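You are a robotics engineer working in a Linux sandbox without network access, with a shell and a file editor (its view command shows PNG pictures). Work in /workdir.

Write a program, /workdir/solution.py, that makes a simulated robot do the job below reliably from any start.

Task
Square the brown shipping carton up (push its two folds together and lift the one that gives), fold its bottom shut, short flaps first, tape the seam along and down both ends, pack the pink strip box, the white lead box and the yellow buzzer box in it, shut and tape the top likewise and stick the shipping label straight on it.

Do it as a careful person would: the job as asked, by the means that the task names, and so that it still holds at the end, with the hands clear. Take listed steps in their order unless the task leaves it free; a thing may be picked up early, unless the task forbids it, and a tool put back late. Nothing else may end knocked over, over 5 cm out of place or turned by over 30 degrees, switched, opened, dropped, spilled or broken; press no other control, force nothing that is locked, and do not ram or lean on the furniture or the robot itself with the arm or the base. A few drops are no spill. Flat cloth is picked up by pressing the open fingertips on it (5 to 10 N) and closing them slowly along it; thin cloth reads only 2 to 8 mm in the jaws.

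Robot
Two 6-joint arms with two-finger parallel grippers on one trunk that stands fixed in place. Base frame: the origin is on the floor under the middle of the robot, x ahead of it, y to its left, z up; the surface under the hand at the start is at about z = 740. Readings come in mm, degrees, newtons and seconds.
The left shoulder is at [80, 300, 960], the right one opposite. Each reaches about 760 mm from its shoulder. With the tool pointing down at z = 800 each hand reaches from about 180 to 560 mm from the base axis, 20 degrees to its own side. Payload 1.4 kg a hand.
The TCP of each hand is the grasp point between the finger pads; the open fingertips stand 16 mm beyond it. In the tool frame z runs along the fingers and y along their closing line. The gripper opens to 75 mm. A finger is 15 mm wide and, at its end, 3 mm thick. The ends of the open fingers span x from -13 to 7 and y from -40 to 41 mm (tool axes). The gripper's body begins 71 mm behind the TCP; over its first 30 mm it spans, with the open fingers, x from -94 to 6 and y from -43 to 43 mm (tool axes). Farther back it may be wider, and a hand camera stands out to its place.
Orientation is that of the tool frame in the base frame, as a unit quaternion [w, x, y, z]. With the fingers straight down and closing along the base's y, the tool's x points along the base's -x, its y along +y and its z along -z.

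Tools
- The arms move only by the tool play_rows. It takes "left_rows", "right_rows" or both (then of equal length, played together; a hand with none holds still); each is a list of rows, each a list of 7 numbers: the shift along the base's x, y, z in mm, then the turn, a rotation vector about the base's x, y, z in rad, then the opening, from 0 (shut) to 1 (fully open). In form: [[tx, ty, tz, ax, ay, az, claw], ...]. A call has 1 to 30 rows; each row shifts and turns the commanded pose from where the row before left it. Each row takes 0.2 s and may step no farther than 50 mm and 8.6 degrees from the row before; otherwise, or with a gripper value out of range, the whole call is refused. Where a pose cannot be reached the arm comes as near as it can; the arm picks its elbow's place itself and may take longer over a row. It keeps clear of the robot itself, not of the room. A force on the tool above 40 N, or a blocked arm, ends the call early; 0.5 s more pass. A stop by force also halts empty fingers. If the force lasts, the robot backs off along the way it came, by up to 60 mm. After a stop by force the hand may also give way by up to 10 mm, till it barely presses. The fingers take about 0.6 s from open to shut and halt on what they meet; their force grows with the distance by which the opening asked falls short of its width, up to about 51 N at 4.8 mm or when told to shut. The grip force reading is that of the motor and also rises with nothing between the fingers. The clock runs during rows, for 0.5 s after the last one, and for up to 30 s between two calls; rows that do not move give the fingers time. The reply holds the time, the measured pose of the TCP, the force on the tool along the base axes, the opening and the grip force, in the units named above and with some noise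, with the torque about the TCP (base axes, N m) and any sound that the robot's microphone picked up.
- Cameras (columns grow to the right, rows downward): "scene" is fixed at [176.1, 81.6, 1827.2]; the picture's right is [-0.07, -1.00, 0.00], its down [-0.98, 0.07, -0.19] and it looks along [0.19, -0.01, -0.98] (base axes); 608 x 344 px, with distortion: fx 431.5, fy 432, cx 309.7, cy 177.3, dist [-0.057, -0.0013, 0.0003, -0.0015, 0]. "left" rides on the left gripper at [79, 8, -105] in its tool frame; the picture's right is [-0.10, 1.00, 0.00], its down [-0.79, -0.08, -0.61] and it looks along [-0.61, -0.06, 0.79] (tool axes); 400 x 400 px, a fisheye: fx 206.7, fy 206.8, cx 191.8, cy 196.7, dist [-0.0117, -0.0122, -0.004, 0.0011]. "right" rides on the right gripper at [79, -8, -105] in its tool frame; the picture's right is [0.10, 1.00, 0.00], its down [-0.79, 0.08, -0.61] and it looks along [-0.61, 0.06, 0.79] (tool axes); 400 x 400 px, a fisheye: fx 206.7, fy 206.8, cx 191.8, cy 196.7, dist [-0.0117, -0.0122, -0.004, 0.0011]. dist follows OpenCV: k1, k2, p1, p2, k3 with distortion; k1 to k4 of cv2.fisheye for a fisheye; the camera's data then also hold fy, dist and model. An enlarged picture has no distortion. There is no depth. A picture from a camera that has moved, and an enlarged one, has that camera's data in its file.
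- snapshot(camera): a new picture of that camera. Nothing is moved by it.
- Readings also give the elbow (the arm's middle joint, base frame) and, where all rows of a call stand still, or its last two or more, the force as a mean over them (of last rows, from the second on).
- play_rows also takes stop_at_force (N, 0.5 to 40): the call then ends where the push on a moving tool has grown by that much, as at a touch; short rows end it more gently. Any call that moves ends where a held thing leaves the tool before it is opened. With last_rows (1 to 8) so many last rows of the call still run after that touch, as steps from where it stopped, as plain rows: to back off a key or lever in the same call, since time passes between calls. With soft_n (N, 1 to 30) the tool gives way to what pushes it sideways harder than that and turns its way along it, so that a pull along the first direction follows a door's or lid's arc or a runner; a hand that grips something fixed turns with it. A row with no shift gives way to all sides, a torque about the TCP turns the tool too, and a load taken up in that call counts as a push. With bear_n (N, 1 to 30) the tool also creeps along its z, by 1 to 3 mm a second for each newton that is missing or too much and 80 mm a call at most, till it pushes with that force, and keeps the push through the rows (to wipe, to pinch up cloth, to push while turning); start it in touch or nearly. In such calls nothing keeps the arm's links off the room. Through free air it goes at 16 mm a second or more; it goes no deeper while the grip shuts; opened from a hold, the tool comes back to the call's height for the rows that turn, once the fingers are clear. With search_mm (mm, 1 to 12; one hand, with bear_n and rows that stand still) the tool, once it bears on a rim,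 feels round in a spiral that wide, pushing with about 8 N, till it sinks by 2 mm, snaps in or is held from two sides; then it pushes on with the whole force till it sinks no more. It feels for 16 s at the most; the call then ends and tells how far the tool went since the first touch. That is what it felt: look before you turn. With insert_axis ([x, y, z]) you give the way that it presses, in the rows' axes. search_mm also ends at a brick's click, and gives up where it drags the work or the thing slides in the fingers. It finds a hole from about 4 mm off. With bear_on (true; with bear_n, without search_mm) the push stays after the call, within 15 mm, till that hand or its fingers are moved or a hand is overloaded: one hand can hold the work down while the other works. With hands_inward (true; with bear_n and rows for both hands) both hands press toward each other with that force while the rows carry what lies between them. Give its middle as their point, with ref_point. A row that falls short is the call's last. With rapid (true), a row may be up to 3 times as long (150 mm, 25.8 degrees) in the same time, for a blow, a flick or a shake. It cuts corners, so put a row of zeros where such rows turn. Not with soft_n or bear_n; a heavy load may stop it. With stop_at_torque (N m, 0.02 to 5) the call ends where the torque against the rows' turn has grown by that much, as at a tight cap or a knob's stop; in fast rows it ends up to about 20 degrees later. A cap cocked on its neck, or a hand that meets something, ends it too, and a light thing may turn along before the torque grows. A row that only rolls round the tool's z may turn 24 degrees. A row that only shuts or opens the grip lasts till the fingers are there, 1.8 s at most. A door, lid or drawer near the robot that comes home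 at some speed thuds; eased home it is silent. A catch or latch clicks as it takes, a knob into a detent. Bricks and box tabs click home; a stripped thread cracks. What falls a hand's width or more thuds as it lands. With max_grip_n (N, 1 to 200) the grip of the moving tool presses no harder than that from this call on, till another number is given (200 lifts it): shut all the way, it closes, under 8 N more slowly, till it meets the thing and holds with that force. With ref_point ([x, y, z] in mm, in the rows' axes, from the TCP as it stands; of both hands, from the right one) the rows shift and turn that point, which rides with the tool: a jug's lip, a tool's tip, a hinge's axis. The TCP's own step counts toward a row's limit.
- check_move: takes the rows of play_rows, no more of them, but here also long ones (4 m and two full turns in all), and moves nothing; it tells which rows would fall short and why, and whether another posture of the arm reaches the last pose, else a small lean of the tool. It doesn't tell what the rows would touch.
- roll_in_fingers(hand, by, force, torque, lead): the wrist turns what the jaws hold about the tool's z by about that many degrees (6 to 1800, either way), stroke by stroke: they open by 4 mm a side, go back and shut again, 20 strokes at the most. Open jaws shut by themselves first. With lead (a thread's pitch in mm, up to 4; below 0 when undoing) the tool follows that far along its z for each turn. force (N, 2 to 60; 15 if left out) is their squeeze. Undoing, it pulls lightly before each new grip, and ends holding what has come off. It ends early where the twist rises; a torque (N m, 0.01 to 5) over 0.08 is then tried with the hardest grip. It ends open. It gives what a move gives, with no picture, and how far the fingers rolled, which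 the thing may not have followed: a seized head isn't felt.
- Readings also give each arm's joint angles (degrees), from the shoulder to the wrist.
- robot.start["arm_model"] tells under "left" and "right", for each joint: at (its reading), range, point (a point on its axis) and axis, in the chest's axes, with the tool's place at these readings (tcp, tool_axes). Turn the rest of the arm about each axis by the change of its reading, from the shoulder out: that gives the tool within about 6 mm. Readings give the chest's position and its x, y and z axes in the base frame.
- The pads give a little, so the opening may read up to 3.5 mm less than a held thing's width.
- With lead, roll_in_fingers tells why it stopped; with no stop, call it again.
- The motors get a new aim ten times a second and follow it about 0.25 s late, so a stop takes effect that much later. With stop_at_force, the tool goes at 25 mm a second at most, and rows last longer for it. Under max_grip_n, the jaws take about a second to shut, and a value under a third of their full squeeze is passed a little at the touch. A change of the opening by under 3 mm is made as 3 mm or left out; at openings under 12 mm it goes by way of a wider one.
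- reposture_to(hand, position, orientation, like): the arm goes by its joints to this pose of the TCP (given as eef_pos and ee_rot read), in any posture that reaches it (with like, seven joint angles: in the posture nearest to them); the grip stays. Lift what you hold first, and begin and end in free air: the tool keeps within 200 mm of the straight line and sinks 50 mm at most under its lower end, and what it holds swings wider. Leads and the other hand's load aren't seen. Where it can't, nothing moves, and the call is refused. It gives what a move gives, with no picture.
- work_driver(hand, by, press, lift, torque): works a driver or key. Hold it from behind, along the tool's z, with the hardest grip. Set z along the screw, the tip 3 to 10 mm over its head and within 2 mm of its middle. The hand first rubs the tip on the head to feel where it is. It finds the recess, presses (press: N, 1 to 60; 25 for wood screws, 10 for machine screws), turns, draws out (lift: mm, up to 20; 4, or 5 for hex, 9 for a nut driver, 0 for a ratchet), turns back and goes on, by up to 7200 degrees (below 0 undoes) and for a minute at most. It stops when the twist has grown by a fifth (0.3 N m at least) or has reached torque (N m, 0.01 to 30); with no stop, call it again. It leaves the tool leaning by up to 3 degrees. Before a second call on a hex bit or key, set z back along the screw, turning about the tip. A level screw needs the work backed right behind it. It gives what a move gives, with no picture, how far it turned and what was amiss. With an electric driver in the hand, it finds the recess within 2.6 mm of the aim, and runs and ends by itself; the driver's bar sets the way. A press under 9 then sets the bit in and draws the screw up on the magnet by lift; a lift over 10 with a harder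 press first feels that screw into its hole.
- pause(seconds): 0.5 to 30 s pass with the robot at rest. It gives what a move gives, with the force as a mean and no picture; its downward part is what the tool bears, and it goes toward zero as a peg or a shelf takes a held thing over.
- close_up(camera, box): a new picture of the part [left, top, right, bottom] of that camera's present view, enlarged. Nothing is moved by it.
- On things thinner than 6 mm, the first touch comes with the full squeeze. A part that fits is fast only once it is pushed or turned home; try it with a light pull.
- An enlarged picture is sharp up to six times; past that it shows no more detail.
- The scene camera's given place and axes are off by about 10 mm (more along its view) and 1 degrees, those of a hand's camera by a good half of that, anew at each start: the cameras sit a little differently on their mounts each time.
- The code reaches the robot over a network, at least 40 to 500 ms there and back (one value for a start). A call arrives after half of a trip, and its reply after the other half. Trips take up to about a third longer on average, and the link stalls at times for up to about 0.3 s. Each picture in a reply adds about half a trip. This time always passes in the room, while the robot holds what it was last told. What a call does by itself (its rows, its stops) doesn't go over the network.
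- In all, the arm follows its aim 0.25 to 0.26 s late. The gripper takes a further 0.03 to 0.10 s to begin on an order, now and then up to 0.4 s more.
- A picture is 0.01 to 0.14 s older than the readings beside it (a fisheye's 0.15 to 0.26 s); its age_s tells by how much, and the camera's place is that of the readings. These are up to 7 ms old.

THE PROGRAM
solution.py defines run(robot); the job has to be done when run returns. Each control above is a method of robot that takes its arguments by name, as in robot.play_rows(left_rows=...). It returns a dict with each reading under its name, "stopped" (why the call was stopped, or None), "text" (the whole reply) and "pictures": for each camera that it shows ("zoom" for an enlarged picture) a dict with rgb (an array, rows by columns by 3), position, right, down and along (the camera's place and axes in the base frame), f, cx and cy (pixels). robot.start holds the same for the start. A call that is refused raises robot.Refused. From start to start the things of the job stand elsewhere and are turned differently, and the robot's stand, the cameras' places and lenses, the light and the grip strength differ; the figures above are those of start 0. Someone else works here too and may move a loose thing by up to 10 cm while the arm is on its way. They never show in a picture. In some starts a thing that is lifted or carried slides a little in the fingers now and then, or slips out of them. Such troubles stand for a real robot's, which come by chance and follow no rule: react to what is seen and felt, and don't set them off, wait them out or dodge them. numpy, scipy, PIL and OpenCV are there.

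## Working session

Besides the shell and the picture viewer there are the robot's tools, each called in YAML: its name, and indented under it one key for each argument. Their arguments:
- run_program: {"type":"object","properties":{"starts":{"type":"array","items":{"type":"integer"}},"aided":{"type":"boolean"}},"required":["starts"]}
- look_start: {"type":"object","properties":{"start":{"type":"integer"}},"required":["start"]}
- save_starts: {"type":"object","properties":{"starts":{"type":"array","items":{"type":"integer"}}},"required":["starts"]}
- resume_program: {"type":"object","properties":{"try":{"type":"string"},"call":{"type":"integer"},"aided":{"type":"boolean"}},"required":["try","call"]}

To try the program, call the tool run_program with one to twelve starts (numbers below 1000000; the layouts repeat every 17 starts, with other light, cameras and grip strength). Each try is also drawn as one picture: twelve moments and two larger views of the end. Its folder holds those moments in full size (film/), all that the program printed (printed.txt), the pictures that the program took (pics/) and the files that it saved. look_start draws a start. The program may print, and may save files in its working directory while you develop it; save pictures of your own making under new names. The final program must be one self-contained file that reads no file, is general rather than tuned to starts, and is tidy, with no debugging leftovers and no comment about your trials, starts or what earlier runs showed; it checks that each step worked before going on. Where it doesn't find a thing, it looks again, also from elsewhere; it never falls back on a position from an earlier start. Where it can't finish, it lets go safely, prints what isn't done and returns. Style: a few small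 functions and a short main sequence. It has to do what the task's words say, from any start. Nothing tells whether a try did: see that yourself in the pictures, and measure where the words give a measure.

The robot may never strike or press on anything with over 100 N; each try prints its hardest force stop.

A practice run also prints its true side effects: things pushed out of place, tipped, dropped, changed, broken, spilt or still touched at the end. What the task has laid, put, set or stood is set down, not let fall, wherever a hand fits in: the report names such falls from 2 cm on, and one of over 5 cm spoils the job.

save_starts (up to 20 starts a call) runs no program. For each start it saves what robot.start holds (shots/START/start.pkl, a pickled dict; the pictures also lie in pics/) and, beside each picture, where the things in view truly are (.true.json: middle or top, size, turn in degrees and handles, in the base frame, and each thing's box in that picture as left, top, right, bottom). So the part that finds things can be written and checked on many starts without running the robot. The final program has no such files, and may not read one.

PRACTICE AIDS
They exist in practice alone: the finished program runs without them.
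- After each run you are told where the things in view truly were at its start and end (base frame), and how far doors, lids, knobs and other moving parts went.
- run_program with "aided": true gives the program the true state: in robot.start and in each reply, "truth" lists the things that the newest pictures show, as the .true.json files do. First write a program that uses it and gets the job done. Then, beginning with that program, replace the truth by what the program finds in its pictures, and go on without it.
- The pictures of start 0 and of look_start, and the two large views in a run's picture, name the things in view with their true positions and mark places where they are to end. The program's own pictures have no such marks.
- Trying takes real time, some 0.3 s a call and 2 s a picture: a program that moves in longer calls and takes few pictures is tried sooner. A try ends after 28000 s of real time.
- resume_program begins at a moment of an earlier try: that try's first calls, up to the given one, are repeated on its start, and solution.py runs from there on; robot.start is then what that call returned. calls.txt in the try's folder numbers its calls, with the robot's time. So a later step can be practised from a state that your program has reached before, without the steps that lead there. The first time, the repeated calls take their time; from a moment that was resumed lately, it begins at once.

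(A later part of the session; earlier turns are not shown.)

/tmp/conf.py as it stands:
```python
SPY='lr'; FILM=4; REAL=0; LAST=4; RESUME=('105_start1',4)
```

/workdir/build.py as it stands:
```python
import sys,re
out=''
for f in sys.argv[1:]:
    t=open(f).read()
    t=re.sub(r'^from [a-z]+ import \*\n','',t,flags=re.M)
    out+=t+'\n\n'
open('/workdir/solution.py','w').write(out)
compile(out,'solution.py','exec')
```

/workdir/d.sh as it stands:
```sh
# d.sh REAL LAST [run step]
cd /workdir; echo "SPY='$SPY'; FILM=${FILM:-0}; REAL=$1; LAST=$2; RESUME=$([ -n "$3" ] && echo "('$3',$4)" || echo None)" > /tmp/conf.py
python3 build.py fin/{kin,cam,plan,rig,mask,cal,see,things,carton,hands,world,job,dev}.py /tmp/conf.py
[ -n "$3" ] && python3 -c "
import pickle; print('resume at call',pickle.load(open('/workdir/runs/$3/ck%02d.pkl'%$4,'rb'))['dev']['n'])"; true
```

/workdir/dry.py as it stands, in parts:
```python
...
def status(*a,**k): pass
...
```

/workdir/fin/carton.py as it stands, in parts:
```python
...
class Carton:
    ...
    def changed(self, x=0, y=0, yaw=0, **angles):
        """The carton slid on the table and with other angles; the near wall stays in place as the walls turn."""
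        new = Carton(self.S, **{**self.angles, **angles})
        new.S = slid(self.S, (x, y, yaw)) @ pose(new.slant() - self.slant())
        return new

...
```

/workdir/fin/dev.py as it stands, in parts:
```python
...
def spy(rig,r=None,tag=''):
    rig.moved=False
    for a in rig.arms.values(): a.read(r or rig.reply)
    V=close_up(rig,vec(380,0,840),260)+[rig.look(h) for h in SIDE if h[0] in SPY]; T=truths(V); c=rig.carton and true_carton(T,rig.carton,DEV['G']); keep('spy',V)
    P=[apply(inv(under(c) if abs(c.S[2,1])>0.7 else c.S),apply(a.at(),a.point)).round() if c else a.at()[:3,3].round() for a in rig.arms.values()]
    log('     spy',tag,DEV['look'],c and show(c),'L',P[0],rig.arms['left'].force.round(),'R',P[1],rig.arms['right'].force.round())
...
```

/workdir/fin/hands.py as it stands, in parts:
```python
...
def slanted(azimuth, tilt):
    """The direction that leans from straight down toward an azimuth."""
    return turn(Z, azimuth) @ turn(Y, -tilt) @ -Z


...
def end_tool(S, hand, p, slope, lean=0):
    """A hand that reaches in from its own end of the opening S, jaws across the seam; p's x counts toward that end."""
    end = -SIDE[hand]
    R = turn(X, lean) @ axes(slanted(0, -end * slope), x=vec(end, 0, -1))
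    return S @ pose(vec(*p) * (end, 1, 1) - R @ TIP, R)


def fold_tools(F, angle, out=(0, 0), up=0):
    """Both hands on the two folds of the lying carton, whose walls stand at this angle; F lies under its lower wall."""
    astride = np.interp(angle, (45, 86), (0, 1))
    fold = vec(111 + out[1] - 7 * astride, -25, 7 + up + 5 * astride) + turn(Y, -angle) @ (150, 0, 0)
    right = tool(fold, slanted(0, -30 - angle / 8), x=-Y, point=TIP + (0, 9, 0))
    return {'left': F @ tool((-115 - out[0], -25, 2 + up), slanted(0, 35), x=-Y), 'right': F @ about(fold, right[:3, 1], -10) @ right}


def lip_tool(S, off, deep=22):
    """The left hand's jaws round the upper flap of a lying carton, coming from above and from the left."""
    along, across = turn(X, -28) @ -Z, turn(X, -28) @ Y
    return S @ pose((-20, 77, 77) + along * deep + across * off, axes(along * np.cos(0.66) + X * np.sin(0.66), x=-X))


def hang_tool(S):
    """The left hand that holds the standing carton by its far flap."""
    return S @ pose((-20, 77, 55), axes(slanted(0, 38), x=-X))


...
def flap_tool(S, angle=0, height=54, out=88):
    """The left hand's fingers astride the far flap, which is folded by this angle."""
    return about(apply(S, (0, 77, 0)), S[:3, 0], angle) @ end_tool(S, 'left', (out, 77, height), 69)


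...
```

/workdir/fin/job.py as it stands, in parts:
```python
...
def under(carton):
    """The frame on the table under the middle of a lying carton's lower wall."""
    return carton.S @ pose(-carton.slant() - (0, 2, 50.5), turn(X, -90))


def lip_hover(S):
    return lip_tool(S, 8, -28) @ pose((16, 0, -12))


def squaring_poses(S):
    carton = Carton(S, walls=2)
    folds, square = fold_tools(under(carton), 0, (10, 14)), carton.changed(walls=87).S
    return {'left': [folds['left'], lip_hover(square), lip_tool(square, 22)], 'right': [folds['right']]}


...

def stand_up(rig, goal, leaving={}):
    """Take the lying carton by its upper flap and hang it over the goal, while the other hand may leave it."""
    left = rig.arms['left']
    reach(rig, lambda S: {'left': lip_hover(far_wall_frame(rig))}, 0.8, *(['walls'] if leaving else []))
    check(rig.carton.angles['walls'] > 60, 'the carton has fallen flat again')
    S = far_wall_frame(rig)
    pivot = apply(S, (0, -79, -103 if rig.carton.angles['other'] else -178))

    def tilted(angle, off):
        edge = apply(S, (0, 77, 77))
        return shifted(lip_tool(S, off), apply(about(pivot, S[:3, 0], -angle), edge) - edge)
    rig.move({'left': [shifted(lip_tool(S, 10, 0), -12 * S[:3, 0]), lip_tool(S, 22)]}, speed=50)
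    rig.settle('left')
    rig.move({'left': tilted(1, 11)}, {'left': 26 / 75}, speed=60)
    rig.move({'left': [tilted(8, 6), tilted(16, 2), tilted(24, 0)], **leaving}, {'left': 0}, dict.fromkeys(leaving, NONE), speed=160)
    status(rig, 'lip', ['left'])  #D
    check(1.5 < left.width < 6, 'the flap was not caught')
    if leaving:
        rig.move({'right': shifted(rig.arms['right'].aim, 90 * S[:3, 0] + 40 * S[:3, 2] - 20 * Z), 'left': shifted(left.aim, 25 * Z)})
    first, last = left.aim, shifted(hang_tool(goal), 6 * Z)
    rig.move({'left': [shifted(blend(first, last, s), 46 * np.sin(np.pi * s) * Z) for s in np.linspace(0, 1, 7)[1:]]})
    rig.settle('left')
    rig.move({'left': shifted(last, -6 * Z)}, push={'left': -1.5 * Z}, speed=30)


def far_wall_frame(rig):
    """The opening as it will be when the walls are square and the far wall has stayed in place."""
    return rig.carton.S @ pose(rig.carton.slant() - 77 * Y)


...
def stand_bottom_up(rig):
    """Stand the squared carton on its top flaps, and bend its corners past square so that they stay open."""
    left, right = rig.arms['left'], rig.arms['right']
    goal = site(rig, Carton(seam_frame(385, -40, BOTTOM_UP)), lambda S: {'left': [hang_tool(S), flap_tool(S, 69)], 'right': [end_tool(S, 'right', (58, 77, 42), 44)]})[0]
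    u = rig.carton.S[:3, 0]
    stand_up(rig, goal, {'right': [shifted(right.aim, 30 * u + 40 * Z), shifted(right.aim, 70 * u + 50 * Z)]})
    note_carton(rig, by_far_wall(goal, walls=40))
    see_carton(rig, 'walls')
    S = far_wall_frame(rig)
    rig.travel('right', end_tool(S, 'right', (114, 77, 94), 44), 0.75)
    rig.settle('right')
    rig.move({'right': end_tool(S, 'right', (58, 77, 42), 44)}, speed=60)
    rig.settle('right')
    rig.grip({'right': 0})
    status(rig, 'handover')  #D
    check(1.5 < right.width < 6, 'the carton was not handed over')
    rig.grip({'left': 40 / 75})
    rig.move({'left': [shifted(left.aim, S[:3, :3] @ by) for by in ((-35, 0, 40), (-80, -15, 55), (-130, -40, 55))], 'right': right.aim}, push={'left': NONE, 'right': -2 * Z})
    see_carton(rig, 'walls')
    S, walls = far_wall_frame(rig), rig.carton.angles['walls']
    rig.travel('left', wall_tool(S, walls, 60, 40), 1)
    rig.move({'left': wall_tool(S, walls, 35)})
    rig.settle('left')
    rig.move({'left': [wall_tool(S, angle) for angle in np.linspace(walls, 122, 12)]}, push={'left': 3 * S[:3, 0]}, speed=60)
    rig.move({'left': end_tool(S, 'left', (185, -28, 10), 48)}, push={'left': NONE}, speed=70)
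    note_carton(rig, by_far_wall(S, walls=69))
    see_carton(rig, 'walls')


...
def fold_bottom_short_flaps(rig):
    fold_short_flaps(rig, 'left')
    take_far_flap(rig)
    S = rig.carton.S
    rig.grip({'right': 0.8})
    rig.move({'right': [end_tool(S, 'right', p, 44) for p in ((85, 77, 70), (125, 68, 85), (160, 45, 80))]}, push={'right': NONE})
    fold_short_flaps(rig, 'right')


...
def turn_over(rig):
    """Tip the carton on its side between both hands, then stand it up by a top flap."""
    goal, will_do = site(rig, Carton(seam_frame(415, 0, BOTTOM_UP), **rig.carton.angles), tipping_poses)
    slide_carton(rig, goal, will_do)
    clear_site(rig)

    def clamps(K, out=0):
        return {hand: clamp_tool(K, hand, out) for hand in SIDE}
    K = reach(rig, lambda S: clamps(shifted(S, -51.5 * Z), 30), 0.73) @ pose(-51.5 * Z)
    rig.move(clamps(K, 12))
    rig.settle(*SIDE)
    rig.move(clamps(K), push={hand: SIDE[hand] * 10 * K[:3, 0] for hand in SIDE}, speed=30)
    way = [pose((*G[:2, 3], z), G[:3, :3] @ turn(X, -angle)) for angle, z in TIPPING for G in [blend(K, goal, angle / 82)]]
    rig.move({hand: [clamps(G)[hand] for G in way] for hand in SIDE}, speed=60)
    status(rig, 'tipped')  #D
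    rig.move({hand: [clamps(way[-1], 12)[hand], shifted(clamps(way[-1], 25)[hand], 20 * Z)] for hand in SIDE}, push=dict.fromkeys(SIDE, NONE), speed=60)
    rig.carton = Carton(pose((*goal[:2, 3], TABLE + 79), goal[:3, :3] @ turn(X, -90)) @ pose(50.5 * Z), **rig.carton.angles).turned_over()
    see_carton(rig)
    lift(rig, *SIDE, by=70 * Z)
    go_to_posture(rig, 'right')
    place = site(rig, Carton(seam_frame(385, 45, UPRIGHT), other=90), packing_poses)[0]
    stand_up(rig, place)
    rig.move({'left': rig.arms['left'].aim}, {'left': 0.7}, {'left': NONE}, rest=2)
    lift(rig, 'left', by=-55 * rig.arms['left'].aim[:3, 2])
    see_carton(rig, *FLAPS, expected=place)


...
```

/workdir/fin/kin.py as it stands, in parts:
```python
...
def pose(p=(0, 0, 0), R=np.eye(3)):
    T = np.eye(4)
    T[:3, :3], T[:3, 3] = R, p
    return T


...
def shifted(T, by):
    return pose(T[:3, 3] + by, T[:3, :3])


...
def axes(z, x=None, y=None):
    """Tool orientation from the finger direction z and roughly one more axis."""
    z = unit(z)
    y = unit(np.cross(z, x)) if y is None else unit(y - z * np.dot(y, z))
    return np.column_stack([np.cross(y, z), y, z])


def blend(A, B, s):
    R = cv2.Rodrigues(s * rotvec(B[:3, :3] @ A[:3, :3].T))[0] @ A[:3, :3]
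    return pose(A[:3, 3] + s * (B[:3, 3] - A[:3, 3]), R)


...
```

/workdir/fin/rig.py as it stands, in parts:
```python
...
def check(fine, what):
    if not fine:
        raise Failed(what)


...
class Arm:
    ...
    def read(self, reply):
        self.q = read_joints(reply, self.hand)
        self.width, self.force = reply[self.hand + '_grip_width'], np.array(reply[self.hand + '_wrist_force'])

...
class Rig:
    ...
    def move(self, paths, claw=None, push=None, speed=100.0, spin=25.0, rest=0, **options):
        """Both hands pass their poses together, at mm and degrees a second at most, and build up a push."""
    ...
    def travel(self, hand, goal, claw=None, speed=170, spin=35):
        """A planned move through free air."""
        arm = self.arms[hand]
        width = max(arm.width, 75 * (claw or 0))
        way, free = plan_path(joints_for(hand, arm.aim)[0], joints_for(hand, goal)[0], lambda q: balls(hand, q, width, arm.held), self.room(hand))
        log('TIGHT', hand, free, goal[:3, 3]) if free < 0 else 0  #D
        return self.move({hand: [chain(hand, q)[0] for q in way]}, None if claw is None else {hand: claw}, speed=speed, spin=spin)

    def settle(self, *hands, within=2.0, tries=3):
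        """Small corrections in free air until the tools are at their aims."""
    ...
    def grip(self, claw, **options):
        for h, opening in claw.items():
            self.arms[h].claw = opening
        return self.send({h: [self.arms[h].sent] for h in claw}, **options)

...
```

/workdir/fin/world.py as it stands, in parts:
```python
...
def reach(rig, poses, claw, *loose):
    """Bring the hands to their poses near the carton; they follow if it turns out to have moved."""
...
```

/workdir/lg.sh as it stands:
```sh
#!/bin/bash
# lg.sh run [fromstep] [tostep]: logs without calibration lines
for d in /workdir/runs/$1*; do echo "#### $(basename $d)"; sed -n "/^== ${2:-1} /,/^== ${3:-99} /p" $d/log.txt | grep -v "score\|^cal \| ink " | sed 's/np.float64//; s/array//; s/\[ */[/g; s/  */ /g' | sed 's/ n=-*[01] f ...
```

View /workdir/pics/m.png

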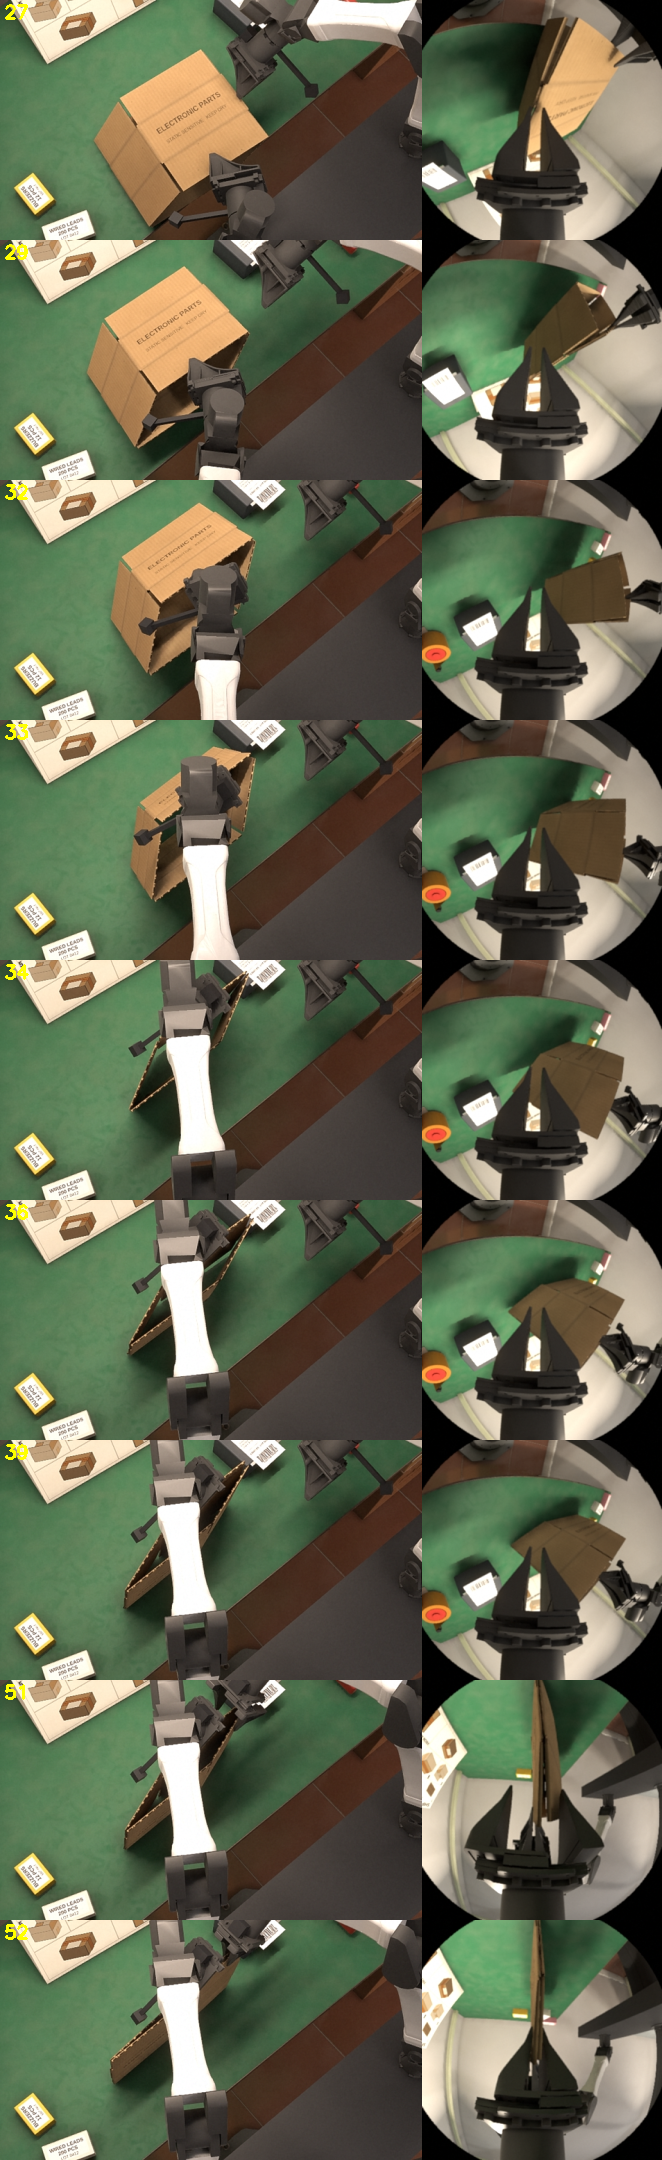

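```bash
cd /workdir && cat fin/plan.py && python3 - <<'E'
import re
p='/workdir/fin/hands.py'; s=open(p).read()
s=s.replace("return S @ pose((-20, 77, 77) + along * deep","return S @ pose((0, 77, 77) + along * deep").replace("return S @ pose((-20, 77, 55), axes(slanted(0, 38), x=-X))","return S @ pose((0, 77, 55), axes(slanted(0, 38), x=-X))")
open(p,'w').write(s)
p='/workdir/fin/job.py'; s=open(p).read()
s=s.replace("folds, square = fold_tools(under(carton), 0, (10, 14)), carton.changed(walls=87).S\n","folds, square = fold_tools(under(carton), 0, (10, 14)), carton.changed(walls=87).S @ pose(-50 * X)\n")
s=s.replace('''def stand_up(rig, goal, leaving={}):
    """Take the lying carton by its upper flap and hang it over the goal, while the other hand may leave it."""
    left = rig.arms['left']
    reach(rig, lambda S: {'left': lip_hover(far_wall_frame(rig))}, 0.8, *(['walls'] if leaving else []))
    check(rig.carton.angles['walls'] > 60, 'the carton has fallen flat again')
    S = far_wall_frame(rig)
''','''def stand_up(rig, goal, along, leaving={}):
    """Take the lying carton by a place along its upper flap and stand it on the goal, while the other hand may leave it."""
    left = rig.arms['left']
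    reach(rig, lambda S: {'left': lip_hover(far_wall_frame(rig) @ pose(along * X))}, 0.8, *(['walls'] if leaving else []))
    check(rig.carton.angles['walls'] > 60, 'the carton has fallen flat again')
    S = far_wall_frame(rig) @ pose(along * X)
''')
s=s.replace('''    first, last = left.aim, shifted(hang_tool(goal), 6 * Z)
    rig.move({'left': [shifted(blend(first, last, s), 46 * np.sin(np.pi * s) * Z) for s in np.linspace(0, 1, 7)[1:]]})
    rig.settle('left')
    rig.move({'left': shifted(last, -6 * Z)}, push={'left': -1.5 * Z}, speed=30)
''','''    first, last = left.aim, hang_tool(goal @ pose(along * X))
    rig.move({'left': [shifted(blend(first, last, s), (46 * np.sin(np.pi * s) + 24 * s) * Z) for s in np.linspace(0, 1, 7)[1:]]})
    rig.settle('left')
    rig.move({'left': last}, push={'left': -1.5 * Z}, speed=30)
''')
s=s.replace("lambda S: {'left': [hang_tool(S), flap_tool(S, 69)]","lambda S: {'left': [hang_tool(S @ pose(-50 * X)), flap_tool(S, 69)]")
s=s.replace("stand_up(rig, goal, {'right'","stand_up(rig, goal, -50, {'right'").replace("stand_up(rig, place)","stand_up(rig, place, -5)")
open(p,'w').write(s)
E
FILM=0 bash d.sh 0 7 105_start1 4
```

```text
from kin import *

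TABLE = 740.0
FIXED = [(pose((0, 0, TABLE - 200)), (2000, 2000, 200)), (pose((0, 0, 672)), (160, 430, 200)),
         (pose((60, 300, 900)), (62, 62, 85)), (pose((60, -300, 900)), (62, 62, 85)), (pose((-70, 0, 1300)), (40, 40, 500))]


def balls(hand, q, width, held=()):
    """Spheres (x, y, z, radius) that cover the hand, the forearm and what the hand holds."""
    T, points, _ = chain(hand, q)
    finger = [(-3, 2, 9, 8), (-7, 6, -12, 13), (-10, 12, -38, 17), (-38, 10, -45, 15), (-10, 24, -72, 20), (-72, 16, -72, 20)]
    own = [(x, s * (y + width / 2), z, r) for x, y, z, r in finger for s in (1, -1)]
    own += [(x, y, -86, 21) for x in (-9, -44, -79) for y in (-28, 28)]
    own += [(79, 8 * SIDE[hand], -105, 22), (38, 0, -118, 14), (-44, 0, -130, 38), (-85, 0, -125, 26)]
    own = np.array(own + list(held), float)
    own[:, :3] = apply(T, own[:, :3])
    arm = [np.r_[points[4], 40]] + [np.r_[points[3] + s * (points[2] - points[3]), 40] for s in (0, 0.25, 0.5, 0.75, 1)]
    return np.vstack([own, arm])


def clearance(spheres, blocks, others=None):
    """Least distance of spheres from blocks (pose, half sizes) and from other spheres."""
    least = np.inf
    for T, half in blocks:
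        d = np.abs((spheres[:, :3] - T[:3, 3]) @ T[:3, :3]) - half
        least = min(least, (np.linalg.norm(d.clip(0), axis=1) + d.max(1).clip(None, 0) - spheres[:, 3]).min())
    if others is not None:
        apart = np.linalg.norm(spheres[:, None, :3] - others[:, :3], axis=2) - spheres[:, 3:] - others[:, 3]
        least = min(least, apart.min() - 10)
    return least


def plan_path(start, goal, shape, room, want=22.0):
    """Joint angles from start to goal that keep shape(q) clear by room(spheres), with as few bends as needed."""
    ends = [(shape(q), room(shape(q))) for q in (start, goal)]

    def steps(a, b):
        return np.linspace(a, b, int(np.abs(b - a).max() / 3) + 2)[1:]

    def slack(way, floor):
        least = 0.0
        for q in way[np.argsort(np.arange(len(way)) * 0.618 % 1)]:
            s = shape(q)
            need = min([want] + [free - 2 + 0.12 * np.abs(s - end).max() for end, free in ends])
            least = min(least, room(s) - need)
            if least <= floor:
                break
        return least
    random = np.random.default_rng(0)
    high = vec((start[0] + goal[0]) / 2, -5, 80, 50, 0, (start[5] + goal[5]) / 2)
    best, score = None, -np.inf
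    for k in range(500):
        shares = [(), (0.5,), (0.15, 0.85)][min(k, 1 + k % 2)]
        lift, wide = random.uniform(0, min(1, 0.15 + k / 60)), min(35, 4 + k / 6)
        vias = [start + s * (goal - start) for s in shares]
        vias = [np.clip(q + lift * (high - q) + random.normal(0, wide, 6) * (1, .6, .8, 1, 1, 1), JOINT_LOW + 6, JOINT_HIGH - 6) for q in vias]
        corners = [start] + vias + [goal]
        way = np.vstack([steps(a, b) for a, b in zip(corners, corners[1:])])
        free = slack(way, score)
        if free > score:
            best, score = way, free
        if score >= 0:
            break
    return best, score
resume at call 181
```

resume_program:
  try: "105_start1"
  call: 181
  aided: true

```text
start 1: the program ran to its end; ended at 255 s after 33 calls; force stops 0; side effects: ship carton back is still touched; ship carton back bottom is still touched; ship carton right bottom is still touched; ship carton front bottom is still touched; picture: runs/107_start1/film.png
truly, at the start (base frame, mm): pink strip box middle [407.0, 228.0, 758.0], turned -69.0 degrees; brown shipping carton inside top [370.0, 24.0, 818.0], turned -85.0 degrees; white lead box middle [398.0, 392.0, 759.0], turned -108.0 degrees; yellow buzzer box middle [522.0, 283.0, 757.0], turned -89.0 degrees; shipping label middle [536.0, -283.0, 815.0], turned -85.0 degrees; brown shipping carton back bottom flap middle [338.0, -129.0, 751.0], turned to 0.0 degrees (shut 90.0, open 0.0); brown shipping carton left bottom flap middle [327.0, 56.0, 748.0], turned to 0.0 degrees (shut 90.0, open 0.0); brown shipping carton left wall middle [412.0, 63.0, 748.0], turned to 2.0 degrees (shut 90.0, open 0.0); brown shipping carton front bottom flap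 middle [326.0, 21.0, 742.0], turned to 0.0 degrees (shut 90.0, open 0.0); brown shipping carton back wall middle [426.0, -122.0, 751.0], turned to 178.0 degrees (shut 90.0, open 0.0); brown shipping carton left top flap middle [496.0, 69.0, 748.0], turned to 0.0 degrees (shut 90.0, open 0.0); brown shipping carton front top flap middle [503.0, 35.0, 742.0], turned to 0.0 degrees (shut 90.0, open 0.0); brown shipping carton back top flap middle [515.0, -115.0, 751.0], turned to 0.0 degrees (shut 90.0, open 0.0); label feeder middle [562.0, -281.0, 777.0], turned -85.0 degrees
truly, at the end (base frame, mm): brown shipping carton middle [467.0, 97.0, 878.0], turned -85.0 degrees; pink strip box middle [351.0, 491.0, 758.0], turned 0.0 degrees; brown shipping carton inside top [543.0, 108.0, 923.0], turned -85.0 degrees; white lead box middle [398.0, 392.0, 759.0], turned -108.0 degrees; yellow buzzer box middle [512.0, 403.0, 757.0], turned 1.0 degrees; shipping label middle [536.0, -283.0, 815.0], turned -85.0 degrees; brown shipping carton back bottom flap middle [484.0, -40.0, 985.0], turned to 4.2 degrees (shut 90.0, open 0.0); brown shipping carton right bottom flap middle [481.0, -76.0, 986.0], turned to -3.6 degrees (shut 90.0, open 0.0); brown shipping carton right wall middle [484.0, -86.0, 902.0], turned to 2.0 degrees (shut 90.0, open 0.0); brown shipping carton front bottom flap middle [461.0, 107.0, 966.0], turned to -6.9 degrees (shut 90.0, open 0.0); brown shipping carton back wall middle [487.0, -51.0, 897.0], turned to 178.0 degrees (shut 90.0, open 0.0); brown shipping carton left bottom flap middle [470.0, 142.0, 958.0], turned to -0.0 degrees (shut 90.0, open 0.0); brown shipping carton right top flap middle [485.0, -97.0, 817.0], turned to 0.0 degrees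 (shut 90.0, open 0.0); brown shipping carton left wall middle [470.0, 132.0, 874.0], turned to 2.0 degrees (shut 90.0, open 0.0); brown shipping carton back top flap middle [488.0, -62.0, 809.0], turned to 0.0 degrees (shut 90.0, open 0.0); brown shipping carton front top flap middle [464.0, 85.0, 790.0], turned to -5.9 degrees (shut 90.0, open 0.0)
truly, parts that move: brown shipping carton back bottom flap turns from 90 (shut) to 0 (open) degrees: 0 at the start, -5.5 to 4.3 on the way, 4.2 at the end; brown shipping carton left bottom flap turns from 90 (shut) to 0 (open) degrees: 0 at the start, 0 to 0 on the way, -0 at the end; brown shipping carton left wall turns from 90 (shut) to 0 (open) degrees: 2 at the start, 2 to 87.3 on the way, 2 at the end; brown shipping carton front bottom flap turns from 90 (shut) to 0 (open) degrees: 0 at the start, -6.9 to 0.1 on the way, -6.9 at the end; brown shipping carton back wall turns from 90 (shut) to 0 (open) degrees: 178 at the start, 92.7 to 178 on the way, 178 at the end; brown shipping carton left top flap turns from 90 (shut) to 0 (open) degrees: 0 at the start, -1.3 to 0 on the way, -1.3 at the end; brown shipping carton front top flap turns from 90 (shut) to 0 (open) degrees: 0 at the start, -5.9 to 8.1 on the way, -5.9 at the end; brown shipping carton back top flap turns from 90 (shut) to 0 (open) degrees: 0 at the start, 0 to 0 on the way, 0 at the end
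```

```bash
cd /workdir && W=200 ./lg.sh 107 4
```

```text
#### 107_start1
== 4 stand_bottom_up call 181 t218
site (0, 0, 0) worth 10
UNREACHABLE left [245.2 110.8 915.9] (([-71.6, -35. , 176.5, -26.1, 30.1, 58.5]), (-1.4795089160614339))
 #9 t226 slr [345.5 50.8 818.5] yaw 2.5 tip 0 w=87 | guess off [0.2 -2.3] -0
UNREACHABLE left [253.6 109.2 912.2] (([-68.5, -30.6, 176.7, -31.4, 27.4, 60. ]), (-1.680392039498713))
 lip t233 l at [370.5 99.4 973.9] err [-0.9 1.1 -1.7] 0.8deg F [-2.4 -0.1 -1.7] w 2.5
 #10 t243 slr [448.2 0.7 941.1] yaw -1.7 tip 10 w=35 n=0 f=4 l=0 r=-2 legs [0. 8. 0. 0.] | guess off [-36.4 16.8] 2
UNREACHABLE right [492. -196.7 1021.4] (([2.6, 38.8, 46.6, 90.5, 43.8, -84.1]), (-2.534814691682527))
UNREACHABLE right [492.3 -188.7 1014. ] (([3.7, 37.7, 50.2, 87. , 43.8, -82.6]), (1.0045807489329377))
 handover t255 l at [480.9 9.6 1004.3] err [18.9 -0.4 31.3] 6.8deg F [2.9 -0.7 10.3] w 2.8
 handover t255 r at [493.2 -138.7 966.6] err [-0.5 2. -2.8] 4.1deg F [-3.5 -2.4 -0.1] w 8.4
FAILED the carton was not handed over call 214
```

```bash
cd /workdir && python3 - <<'E'
p='/workdir/fin/job.py'; s=open(p).read()
s=s.replace('''    rig.move({'left': last}, push={'left': -1.5 * Z}, speed=30)
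''','''    spy(rig)  #D
    rig.grip({'left': 0}, max_grip_n=3)
    spy(rig)  #D
    rig.move({'left': last}, speed=25)
    rig.settle('left', tries=2)
    spy(rig)  #D
    rig.grip({'left': 0}, max_grip_n=200)
    status(rig, 'stood', ['left'])  #D
''')
open(p,'w').write(s)
E
FILM=0 SPY=r bash d.sh 0 7 105_start1 4
```

```text
resume at call 181
```

resume_program:
  try: "105_start1"
  call: 181
  aided: true

```text
start 1: the program ran to its end; ended at 257 s after 40 calls; force stops 0; side effects: ship carton back bottom is still touched; ship carton right bottom is still touched; ship carton front bottom is still touched; picture: runs/108_start1/film.png
truly, at the start (base frame, mm): pink strip box middle [407.0, 228.0, 758.0], turned -69.0 degrees; brown shipping carton inside top [370.0, 24.0, 818.0], turned -85.0 degrees; white lead box middle [398.0, 392.0, 759.0], turned -108.0 degrees; yellow buzzer box middle [522.0, 283.0, 757.0], turned -89.0 degrees; shipping label middle [536.0, -283.0, 815.0], turned -85.0 degrees; brown shipping carton back bottom flap middle [338.0, -129.0, 751.0], turned to 0.0 degrees (shut 90.0, open 0.0); brown shipping carton left bottom flap middle [327.0, 56.0, 748.0], turned to 0.0 degrees (shut 90.0, open 0.0); brown shipping carton left wall middle [412.0, 63.0, 748.0], turned to 2.0 degrees (shut 90.0, open 0.0); brown shipping carton front bottom flap middle [326.0, 21.0, 742.0], turned to 0.0 degrees (shut 90.0, open 0.0); brown shipping carton back wall middle [426.0, -122.0, 751.0], turned to 178.0 degrees (shut 90.0, open 0.0); brown shipping carton left top flap middle [496.0, 69.0, 748.0], turned to 0.0 degrees (shut 90.0, open 0.0); brown shipping carton front top flap middle [503.0, 35.0, 742.0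], turned to 0.0 degrees (shut 90.0, open 0.0); brown shipping carton back top flap middle [515.0, -115.0, 751.0], turned to 0.0 degrees (shut 90.0, open 0.0); label feeder middle [562.0, -281.0, 777.0], turned -85.0 degrees
truly, at the end (base frame, mm): brown shipping carton middle [447.0, 117.0, 866.0], turned -89.0 degrees; pink strip box middle [351.0, 491.0, 758.0], turned 0.0 degrees; brown shipping carton inside top [524.0, 118.0, 911.0], turned -89.0 degrees; white lead box middle [398.0, 392.0, 759.0], turned -108.0 degrees; yellow buzzer box middle [512.0, 403.0, 757.0], turned 1.0 degrees; shipping label middle [536.0, -283.0, 815.0], turned -85.0 degrees; brown shipping carton right bottom flap middle [452.0, -68.0, 951.0], turned to 0.3 degrees (shut 90.0, open 0.0); brown shipping carton back bottom flap middle [458.0, -33.0, 955.0], turned to 0.2 degrees (shut 90.0, open 0.0); brown shipping carton front bottom flap middle [445.0, 116.0, 955.0], turned to -3.6 degrees (shut 90.0, open 0.0); brown shipping carton right wall middle [453.0, -69.0, 866.0], turned to 2.0 degrees (shut 90.0, open 0.0); brown shipping carton back wall middle [459.0, -33.0, 866.0], turned to 178.0 degrees (shut 90.0, open 0.0); brown shipping carton left bottom flap middle [453.0, 152.0, 951.0], turned to 0.0 degrees (shut 90.0, open 0.0); brown shipping carton left wall middle [453.0, 152.0, 866.0], turned to 2.0 degrees (shut 90.0, open 0.0); brown shipping carton right top flap middle [453.0, -68.0, 782.0], turned to -0.1 degrees (shut 90.0, open 0.0); brown shipping carton back top flap middle [459.0, -33.0, 778.0], turned to 0.0 degrees (shut 90.0, open 0.0); brown shipping carton front top flap middle [447.0, 117.0, 778.0], turned to -1.4 degrees (shut 90.0, open 0.0)
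truly, parts that move: brown shipping carton back bottom flap turns from 90 (shut) to 0 (open) degrees: 0 at the start, -4.8 to 1.3 on the way, 0.2 at the end; brown shipping carton left bottom flap turns from 90 (shut) to 0 (open) degrees: 0 at the start, 0 to 0 on the way, 0 at the end; brown shipping carton left wall turns from 90 (shut) to 0 (open) degrees: 2 at the start, 2 to 87.3 on the way, 2 at the end; brown shipping carton front bottom flap turns from 90 (shut) to 0 (open) degrees: 0 at the start, -3.6 to 0.1 on the way, -3.6 at the end; brown shipping carton back wall turns from 90 (shut) to 0 (open) degrees: 178 at the start, 92.7 to 178 on the way, 178 at the end; brown shipping carton left top flap turns from 90 (shut) to 0 (open) degrees: 0 at the start, -1.3 to 0 on the way, -1.3 at the end; brown shipping carton front top flap turns from 90 (shut) to 0 (open) degrees: 0 at the start, -1.4 to 5.5 on the way, -1.4 at the end; brown shipping carton back top flap turns from 90 (shut) to 0 (open) degrees: 0 at the start, -0.5 to 1.8 on the way, 0 at the end
```

```bash
cd /workdir && W=200 ./lg.sh 108 4
```

```text
#### 108_start1
== 4 stand_bottom_up call 181 t218
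site (0, 0, 0) worth 10
UNREACHABLE left [245.2 110.8 915.9] (([-71.6, -35. , 176.5, -26.1, 30.1, 58.5]), (-1.4795089160614339))
 #9 t226 slr [345.5 50.8 818.6] yaw 2.5 tip 0 w=87 | guess off [0.2 -2.3] -0
UNREACHABLE left [253.6 109.2 912.2] (([-68.5, -30.6, 176.7, -31.4, 27.4, 60. ]), (-1.6803914876052488))
 lip t232 l at [370.6 99. 971.1] err [-0.8 0.8 -4.5] 1.2deg F [-2.4 0.8 -1.7] w 2.5
 spy 10 [436. 5.4 943.1] yaw -1.7 tip 10 w=30 L [25. 42. 53.] [0. -2. 8.] R [231. -90. -53.] [1. 1. -0.]
 spy 11 [408. 21.3 916.8] yaw 0.9 tip 0 w=35 n=0 f=-2 l=0 r=0 L [23. 51. 50.] [4. -2. 5.] R [250. -69. 4.] [1. 1. 1.]
 spy 12 [406.5 17.8 917.1] yaw 0.9 tip 0 w=40 L [22. 55. 51.] [-2. 3. 5.] R [247. -68. 3.] [2. -0. 0.]
 stood t245 l at [460.6 8.7 978.5] err [-1.4 -1.3 5.5] 0.8deg F [-4. 1.8 4.5] w 2.5
 #13 t246 slr [406.7 17.8 916.8] yaw 0.8 tip 0 w=40 legs [2. 1. 0. 0.] | guess off [5.1 -0.3] -1
 handover t257 l at [460.1 10.6 978.7] err [-1.9 0.6 5.7] 0.9deg F [-2.3 2.2 3.4] w 2.5
 handover t257 r at [458.5 -105.5 967.3] err [-0.4 4.6 -2.1] 0.8deg F [2.1 -1.3 -1.1] w 7.8
FAILED the carton was not handed over call 221
```

```bash
cd /workdir && python3 - <<'E'
p='/workdir/fin/job.py'; s=open(p).read()
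s=s.replace("    spy(rig)  #D\n","")
s=s.replace("'right': [end_tool(S, 'right', (58, 77, 42), 44)]})[0]","'right': [end_tool(S, 'right', (70, 81, 97), 42)]})[0]")
s=s.replace('''    rig.travel('right', end_tool(S, 'right', (114, 77, 94), 44), 0.75)
    rig.settle('right')
    rig.move({'right': end_tool(S, 'right', (58, 77, 42), 44)}, speed=60)
    rig.settle('right')
    rig.grip({'right': 0})
''','''    rig.travel('right', end_tool(S, 'right', (70, 81, 97), 42), 0.5)
    rig.settle('right')
    rig.move({'right': end_tool(S, 'right', (40, 81, 46), 42)}, speed=60)
    rig.settle('right')
    rig.move({'right': end_tool(S, 'right', (40, 77, 46), 42)}, {'right': 0}, rest=3)
''')
s=s.replace("[end_tool(S, 'right', p, 44) for p in ((85, 77, 70), (125, 68, 85), (160, 45, 80))]","[end_tool(S, 'right', p, 42) for p in ((70, 77, 80), (120, 68, 92), (160, 45, 85))]")
open(p,'w').write(s)
E
FILM=0 SPY=r bash d.sh 0 7 105_start1 4
```

```text
resume at call 181
```

resume_program:
  try: "105_start1"
  call: 181
  aided: true

```text
start 1: the program ran to its end; ended at 370 s after 137 calls; force stops 0; side effects: ship carton back bottom is still touched; ship carton front bottom is still touched; picture: runs/109_start1/film.png
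truly, at the start (base frame, mm): pink strip box middle [407.0, 228.0, 758.0], turned -69.0 degrees; brown shipping carton inside top [370.0, 24.0, 818.0], turned -85.0 degrees; white lead box middle [398.0, 392.0, 759.0], turned -108.0 degrees; yellow buzzer box middle [522.0, 283.0, 757.0], turned -89.0 degrees; shipping label middle [536.0, -283.0, 815.0], turned -85.0 degrees; brown shipping carton back bottom flap middle [338.0, -129.0, 751.0], turned to 0.0 degrees (shut 90.0, open 0.0); brown shipping carton left bottom flap middle [327.0, 56.0, 748.0], turned to 0.0 degrees (shut 90.0, open 0.0); brown shipping carton left wall middle [412.0, 63.0, 748.0], turned to 2.0 degrees (shut 90.0, open 0.0); brown shipping carton front bottom flap middle [326.0, 21.0, 742.0], turned to 0.0 degrees (shut 90.0, open 0.0); brown shipping carton back wall middle [426.0, -122.0, 751.0], turned to 178.0 degrees (shut 90.0, open 0.0); brown shipping carton left top flap middle [496.0, 69.0, 748.0], turned to 0.0 degrees (shut 90.0, open 0.0); brown shipping carton front top flap middle [503.0, 35.0, 742.0], turned to 0.0 degrees (shut 90.0, open 0.0); brown shipping carton back top flap middle [515.0, -115.0, 751.0], turned to 0.0 degrees (shut 90.0, open 0.0); label feeder middle [562.0, -281.0, 777.0], turned -85.0 degrees
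truly, at the end (base frame, mm): brown shipping carton middle [345.0, -46.0, 866.0], turned -86.0 degrees; pink strip box middle [351.0, 491.0, 758.0], turned 0.0 degrees; brown shipping carton inside top [422.0, -41.0, 911.0], turned -86.0 degrees; white lead box middle [398.0, 392.0, 759.0], turned -108.0 degrees; yellow buzzer box middle [512.0, 403.0, 757.0], turned 1.0 degrees; shipping label middle [536.0, -283.0, 815.0], turned -85.0 degrees; brown shipping carton front bottom flap middle [353.0, -46.0, 954.0], turned to 12.0 degrees (shut 90.0, open 0.0); brown shipping carton left bottom flap middle [416.0, 29.0, 915.0], turned to 87.7 degrees (shut 90.0, open 0.0); brown shipping carton left wall middle [415.0, 67.0, 866.0], turned to 87.4 degrees (shut 90.0, open 0.0); brown shipping carton back bottom flap middle [463.0, -45.0, 931.0], turned to 69.3 degrees (shut 90.0, open 0.0); brown shipping carton right bottom flap middle [428.0, -118.0, 914.0], turned to 89.1 degrees (shut 90.0, open 0.0); brown shipping carton back wall middle [499.0, -43.0, 866.0], turned to 92.6 degrees (shut 90.0, open 0.0); brown shipping carton left top flap middle [415.0, 68.0, 781.0], turned to -0.8 degrees (shut 90.0, open 0.0); brown shipping carton front top flap middle [344.0, -46.0, 778.0], turned to -1.7 degrees (shut 90.0, open 0.0); brown shipping carton back top flap middle [498.0, -43.0, 778.0], turned to 0.9 degrees (shut 90.0, open 0.0); label feeder middle [562.0, -281.0, 777.0], turned -85.0 degrees
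truly, parts that move: brown shipping carton back bottom flap turns from 90 (shut) to 0 (open) degrees: 0 at the start, -4 to 69.3 on the way, 69.3 at the end; brown shipping carton left bottom flap turns from 90 (shut) to 0 (open) degrees: 0 at the start, 0 to 121.1 on the way, 87.7 at the end; brown shipping carton left wall turns from 90 (shut) to 0 (open) degrees: 2 at the start, 2 to 117.9 on the way, 87.4 at the end; brown shipping carton front bottom flap turns from 90 (shut) to 0 (open) degrees: 0 at the start, -2.7 to 12 on the way, 12 at the end; brown shipping carton back wall turns from 90 (shut) to 0 (open) degrees: 178 at the start, 62.1 to 178 on the way, 92.6 at the end; brown shipping carton left top flap turns from 90 (shut) to 0 (open) degrees: 0 at the start, -1.3 to 0 on the way, -0.8 at the end; brown shipping carton front top flap turns from 90 (shut) to 0 (open) degrees: 0 at the start, -1.7 to 7.2 on the way, -1.7 at the end; brown shipping carton back top flap turns from 90 (shut) to 0 (open) degrees: 0 at the start, -2.3 to 2.5 on the way, 0.9 at the end
```

```bash
cd /workdir && W=200 ./lg.sh 109 4
```

```text
#### 109_start1
== 4 stand_bottom_up call 181 t218
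site (-10, 20, 0) worth 10
UNREACHABLE left [245.2 110.8 915.9] (([-71.6, -35. , 176.5, -26.1, 30.1, 58.5]), (-1.4795089160614339))
 #9 t226 slr [345.5 50.8 818.5] yaw 2.5 tip 0 w=87 | guess off [0.2 -2.3] -0
UNREACHABLE left [253.6 109.2 912.2] (([-68.5, -30.6, 176.7, -31.4, 27.4, 60. ]), (-1.680392039498713))
 lip t232 l at [369.4 98.7 968.2] err [-2. 0.5 -7.4] 1.7deg F [-2.4 1. -1.5] w 2.5
 stood t245 l at [451. 29.6 978.1] err [-1. -0.4 5.1] 0.4deg F [-0.8 0.4 5.6] w 2.8
 #10 t246 slr [397.6 40.9 916.8] yaw 0.5 tip 0 w=40 legs [2. 1. 0. 0.] | guess off [4.2 -3.4] -0
 handover t256 l at [453. 29.4 977.4] err [1. -0.6 4.4] 0.8deg F [-0.8 2.1 6.1] w 2.5
 handover t256 r at [453.4 -68.8 974.4] err [4.1 -0.1 0.5] 0.5deg F [5.4 -0.3 4.6] w 2.5
 #11 t260 slr [398.7 40.3 916.9] yaw 0.2 tip 0 w=41 legs [2. 1. 0. -1.] | guess off [-1. 0.5] 0
 #12 t272 slr [377.4 9.7 916.8] yaw -0.3 tip 0 w=70 | guess off [0.5 0.8] 1
== 5 fold_bottom_short_flaps call 228 t272
 #13 t274 slr [377.4 9.8 916.8] yaw -0.3 tip 0 w=70 | guess off [0. -0.1] 0
 short t283 l at [374.7 53.6 896.2] err [1.6 -3.1 -4.7] 1.2deg F [0. -1.9 3.2] w 0.0
 #14 t287 slr [368.7 -11.9 916.8] yaw -0.4 tip 0 w=87 n=-2 f=-0 l=62 r=-0 | guess off [3.9 -4.3] 0
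 #15 t293 slr [368.7 -11.7 916.8] yaw -0.4 tip 0 w=87 n=-1 f=0 l=62 r=-0 | guess off [0. -0.3] -0
 far flap t298 l at [447.6 90.8 975. ] err [1.2 -1. 0. ] 0.2deg F [4.6 1.9 -0.3] w 2.5
 #16 t304 slr [367.7 -11.5 917. ] yaw 0.2 tip 0 w=86 n=-1 f=0 l=62 r=-0 | guess off [1.1 -0.2] -1
 short t314 r at [367.6 -86.6 897.9] err [-0.2 2.5 -3. ] 0.9deg F [0.2 2. 3.3] w 0.0
 #17 t318 slr [362.9 -13.2 917.1] yaw 0.2 tip 0 w=87 n=-2 f=-1 l=62 r=63 | guess off [4.7 -3. ] -0
== 6 fold_long_flaps call 270 t318
site (0, 0, 0) worth 10
 #18 t323 slr [407.3 -52.7 917.1] yaw 0.0 tip 0 w=87 n=-2 f=-1 l=62 r=63 | guess off [-2.3 -2.3] -0
 #19 t331 slr [407.9 -53.2 917.1] yaw 0.0 tip 0 w=87 n=-1 f=-1 l=62 r=63 | guess off [-0.5 0.5] -0
 #20 t354 slr [408.4 -54. 916.9] yaw 0.7 tip 0 w=87 n=-1 f=68 l=87 r=89 | guess off [-0.4 0.7] -1
 #21 t370 slr [421.5 -47.3 916.9] yaw 3.2 tip 0 w=87 n=12 f=69 l=88 r=89 legs [1. -2. 0. -1.] | guess off [-13. -6.7] -3
FAILED the near long flap did not fold call 318
```

```bash
cd /workdir && cat src/fold3.py; FILM=4 SPY=r bash d.sh 0 6 109_start1 6
```

```text
def flap_tool(S,a=0,r=54,u=88,b=69):
    """The left hand's fingers astride the far long flap, which is folded by a."""
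    return about(apply(S,(0,77,0)),S[:3,0],a)@end_tool(S,-1,(-u,77,r),b)
def take_flap(rig,S):
    rig.move({'left':[flap_tool(S,0,70,155),flap_tool(S,0,62,128)]},{'left':55/75},{'left':0*Z}); rig.settle('left')
    rig.move({'left':flap_tool(S)},speed=60); rig.settle('left'); rig.grip({'left':0}); status(rig,'pinch',['left'])
def bridge_tool(S,p,b=47,yaw=14):
    b=np.radians(b); R=turn(Z,yaw)@axes((-np.sin(b),0,-np.cos(b)),x=(-1,0,1)); return S@pose(vec(*p)-R@TIP,R)
def bridge(rig,S):
    L,R=rig.arms['left'],rig.arms['right']
    rig.travel('right',bridge_tool(S,(40,-30,100)),0); rig.move({'right':bridge_tool(S,(-50,-44,55))}); rig.settle('right')
    rig.move({'right':bridge_tool(S,(-52,-44,2))},push={'right':-4*Z},speed=40); ctruth(rig,'bridge'); status(rig,'bridge'); shot(rig,'bridge',at=(380,-30,900),size=200)
    rig.move({'left':[flap_tool(S,a) for a in (14,27,40)]},spin=14); ctruth(rig,'40'); status(rig,'40')
    rig.move({'right':[bridge_tool(S,(-40,-44,40)),bridge_tool(S,(20,-44,100))]},push={'right':0*Z})
    rig.move({'left':[flap_tool(S,a) for a in (52,62,69)]},spin=14); ctruth(rig,'76'); status(rig,'76'); save(rig,'rolled',S=S)
def arc(S,a,u=10,r=58):
    """The right hand's near fingertip on the near long flap, which is folded by a."""
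    a=np.radians(a); return end_tool(S,1,(u,-77+r*np.sin(a)-5*np.cos(a)+38,r*np.cos(a)+4*np.sin(a)),34)
def front(rig,S):
    L,R=rig.arms['left'],rig.arms['right']; t=lambda *p:end_tool(S,1,p,34)
    rig.travel('right',shifted(arc(S,-14),40*Z),1); rig.move({'right':arc(S,-14)}); rig.settle('right')
    rig.move({'right':[arc(S,a,r=55) for a in (0,15,30,45)]+[t(10,0,30)]},speed=35); rig.settle('right'); ctruth(rig,'front'); status(rig,'front')
    rig.move({'right':t(10,0,14)},{'right':60/75},{'right':-3*Z},speed=30); ctruth(rig,'cover'); status(rig,'cover')
    rig.grip({'left':16/75}); rig.move({'left':[flap_tool(S,70,58,112),flap_tool(S,70,62,150)]},speed=40); K,th,T=ctruth(rig,'out'); S=mouth(K)
    rig.move({'right':t(10,0,3)},{'right':50/75},{'right':-8*Z},speed=30); K,th,T=ctruth(rig,'shut'); status(rig,'shut'); S=mouth(K)
    l=lambda *p:end_tool(S,-1,p,34)
    rig.move({'left':[l(-150,10,70),l(-85,0,30)]},{'left':1}); rig.settle('left'); rig.move({'left':l(-85,0,3)},push={'left':-8*Z},speed=30)
    rig.move({'right':[t(20,0,30),t(80,0,70)]},push={'right':0*Z}); K,th,T=ctruth(rig,'left holds'); status(rig,'shut')
    shot(rig,'shut',at=(380,-30,900),size=200); save(rig,'shut',S=mouth(K))
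resume at call 270
```

resume_program:
  try: "109_start1"
  call: 270
  aided: true

```text
start 1: the program ran to its end; ended at 396 s after 178 calls; force stops 0; side effects: ship carton back bottom is still touched; ship carton front bottom is still touched; picture: runs/110_start1/film.png
truly, at the start (base frame, mm): pink strip box middle [407.0, 228.0, 758.0], turned -69.0 degrees; brown shipping carton inside top [370.0, 24.0, 818.0], turned -85.0 degrees; white lead box middle [398.0, 392.0, 759.0], turned -108.0 degrees; yellow buzzer box middle [522.0, 283.0, 757.0], turned -89.0 degrees; shipping label middle [536.0, -283.0, 815.0], turned -85.0 degrees; brown shipping carton back bottom flap middle [338.0, -129.0, 751.0], turned to 0.0 degrees (shut 90.0, open 0.0); brown shipping carton left bottom flap middle [327.0, 56.0, 748.0], turned to 0.0 degrees (shut 90.0, open 0.0); brown shipping carton left wall middle [412.0, 63.0, 748.0], turned to 2.0 degrees (shut 90.0, open 0.0); brown shipping carton front bottom flap middle [326.0, 21.0, 742.0], turned to 0.0 degrees (shut 90.0, open 0.0); brown shipping carton back wall middle [426.0, -122.0, 751.0], turned to 178.0 degrees (shut 90.0, open 0.0); brown shipping carton left top flap middle [496.0, 69.0, 748.0], turned to 0.0 degrees (shut 90.0, open 0.0); brown shipping carton front top flap middle [503.0, 35.0, 742.0], turned to 0.0 degrees (shut 90.0, open 0.0); brown shipping carton back top flap middle [515.0, -115.0, 751.0], turned to 0.0 degrees (shut 90.0, open 0.0); label feeder middle [562.0, -281.0, 777.0], turned -85.0 degrees
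truly, at the end (base frame, mm): brown shipping carton middle [346.0, -48.0, 866.0], turned -87.0 degrees; pink strip box middle [351.0, 491.0, 758.0], turned 0.0 degrees; brown shipping carton inside top [423.0, -43.0, 911.0], turned -87.0 degrees; white lead box middle [398.0, 392.0, 759.0], turned -108.0 degrees; yellow buzzer box middle [512.0, 403.0, 757.0], turned 1.0 degrees; shipping label middle [536.0, -283.0, 815.0], turned -85.0 degrees; brown shipping carton front bottom flap middle [355.0, -47.0, 954.0], turned to 13.0 degrees (shut 90.0, open 0.0); brown shipping carton left bottom flap middle [417.0, 27.0, 915.0], turned to 87.6 degrees (shut 90.0, open 0.0); brown shipping carton left wall middle [417.0, 65.0, 866.0], turned to 87.6 degrees (shut 90.0, open 0.0); brown shipping carton back bottom flap middle [464.0, -47.0, 931.0], turned to 69.3 degrees (shut 90.0, open 0.0); brown shipping carton right bottom flap middle [429.0, -120.0, 914.0], turned to 89.1 degrees (shut 90.0, open 0.0); brown shipping carton back wall middle [500.0, -45.0, 866.0], turned to 92.5 degrees (shut 90.0, open 0.0); brown shipping carton left top flap middle [417.0, 66.0, 781.0], turned to -0.8 degrees (shut 90.0, open 0.0); brown shipping carton front top flap middle [345.0, -48.0, 778.0], turned to -2.0 degrees (shut 90.0, open 0.0); brown shipping carton back top flap middle [500.0, -45.0, 778.0], turned to 0.6 degrees (shut 90.0, open 0.0); label feeder middle [562.0, -281.0, 777.0], turned -85.0 degrees
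truly, parts that move: brown shipping carton back bottom flap turns from 90 (shut) to 0 (open) degrees: 0 at the start, -4 to 69.3 on the way, 69.3 at the end; brown shipping carton left bottom flap turns from 90 (shut) to 0 (open) degrees: 0 at the start, 0 to 121.1 on the way, 87.6 at the end; brown shipping carton left wall turns from 90 (shut) to 0 (open) degrees: 2 at the start, 2 to 117.9 on the way, 87.6 at the end; brown shipping carton front bottom flap turns from 90 (shut) to 0 (open) degrees: 0 at the start, -2.7 to 13 on the way, 13 at the end; brown shipping carton back wall turns from 90 (shut) to 0 (open) degrees: 178 at the start, 62.1 to 178 on the way, 92.5 at the end; brown shipping carton left top flap turns from 90 (shut) to 0 (open) degrees: 0 at the start, -1.3 to 0 on the way, -0.8 at the end; brown shipping carton front top flap turns from 90 (shut) to 0 (open) degrees: 0 at the start, -2 to 7.2 on the way, -2 at the end; brown shipping carton back top flap turns from 90 (shut) to 0 (open) degrees: 0 at the start, -2.3 to 2.5 on the way, 0.6 at the end
```

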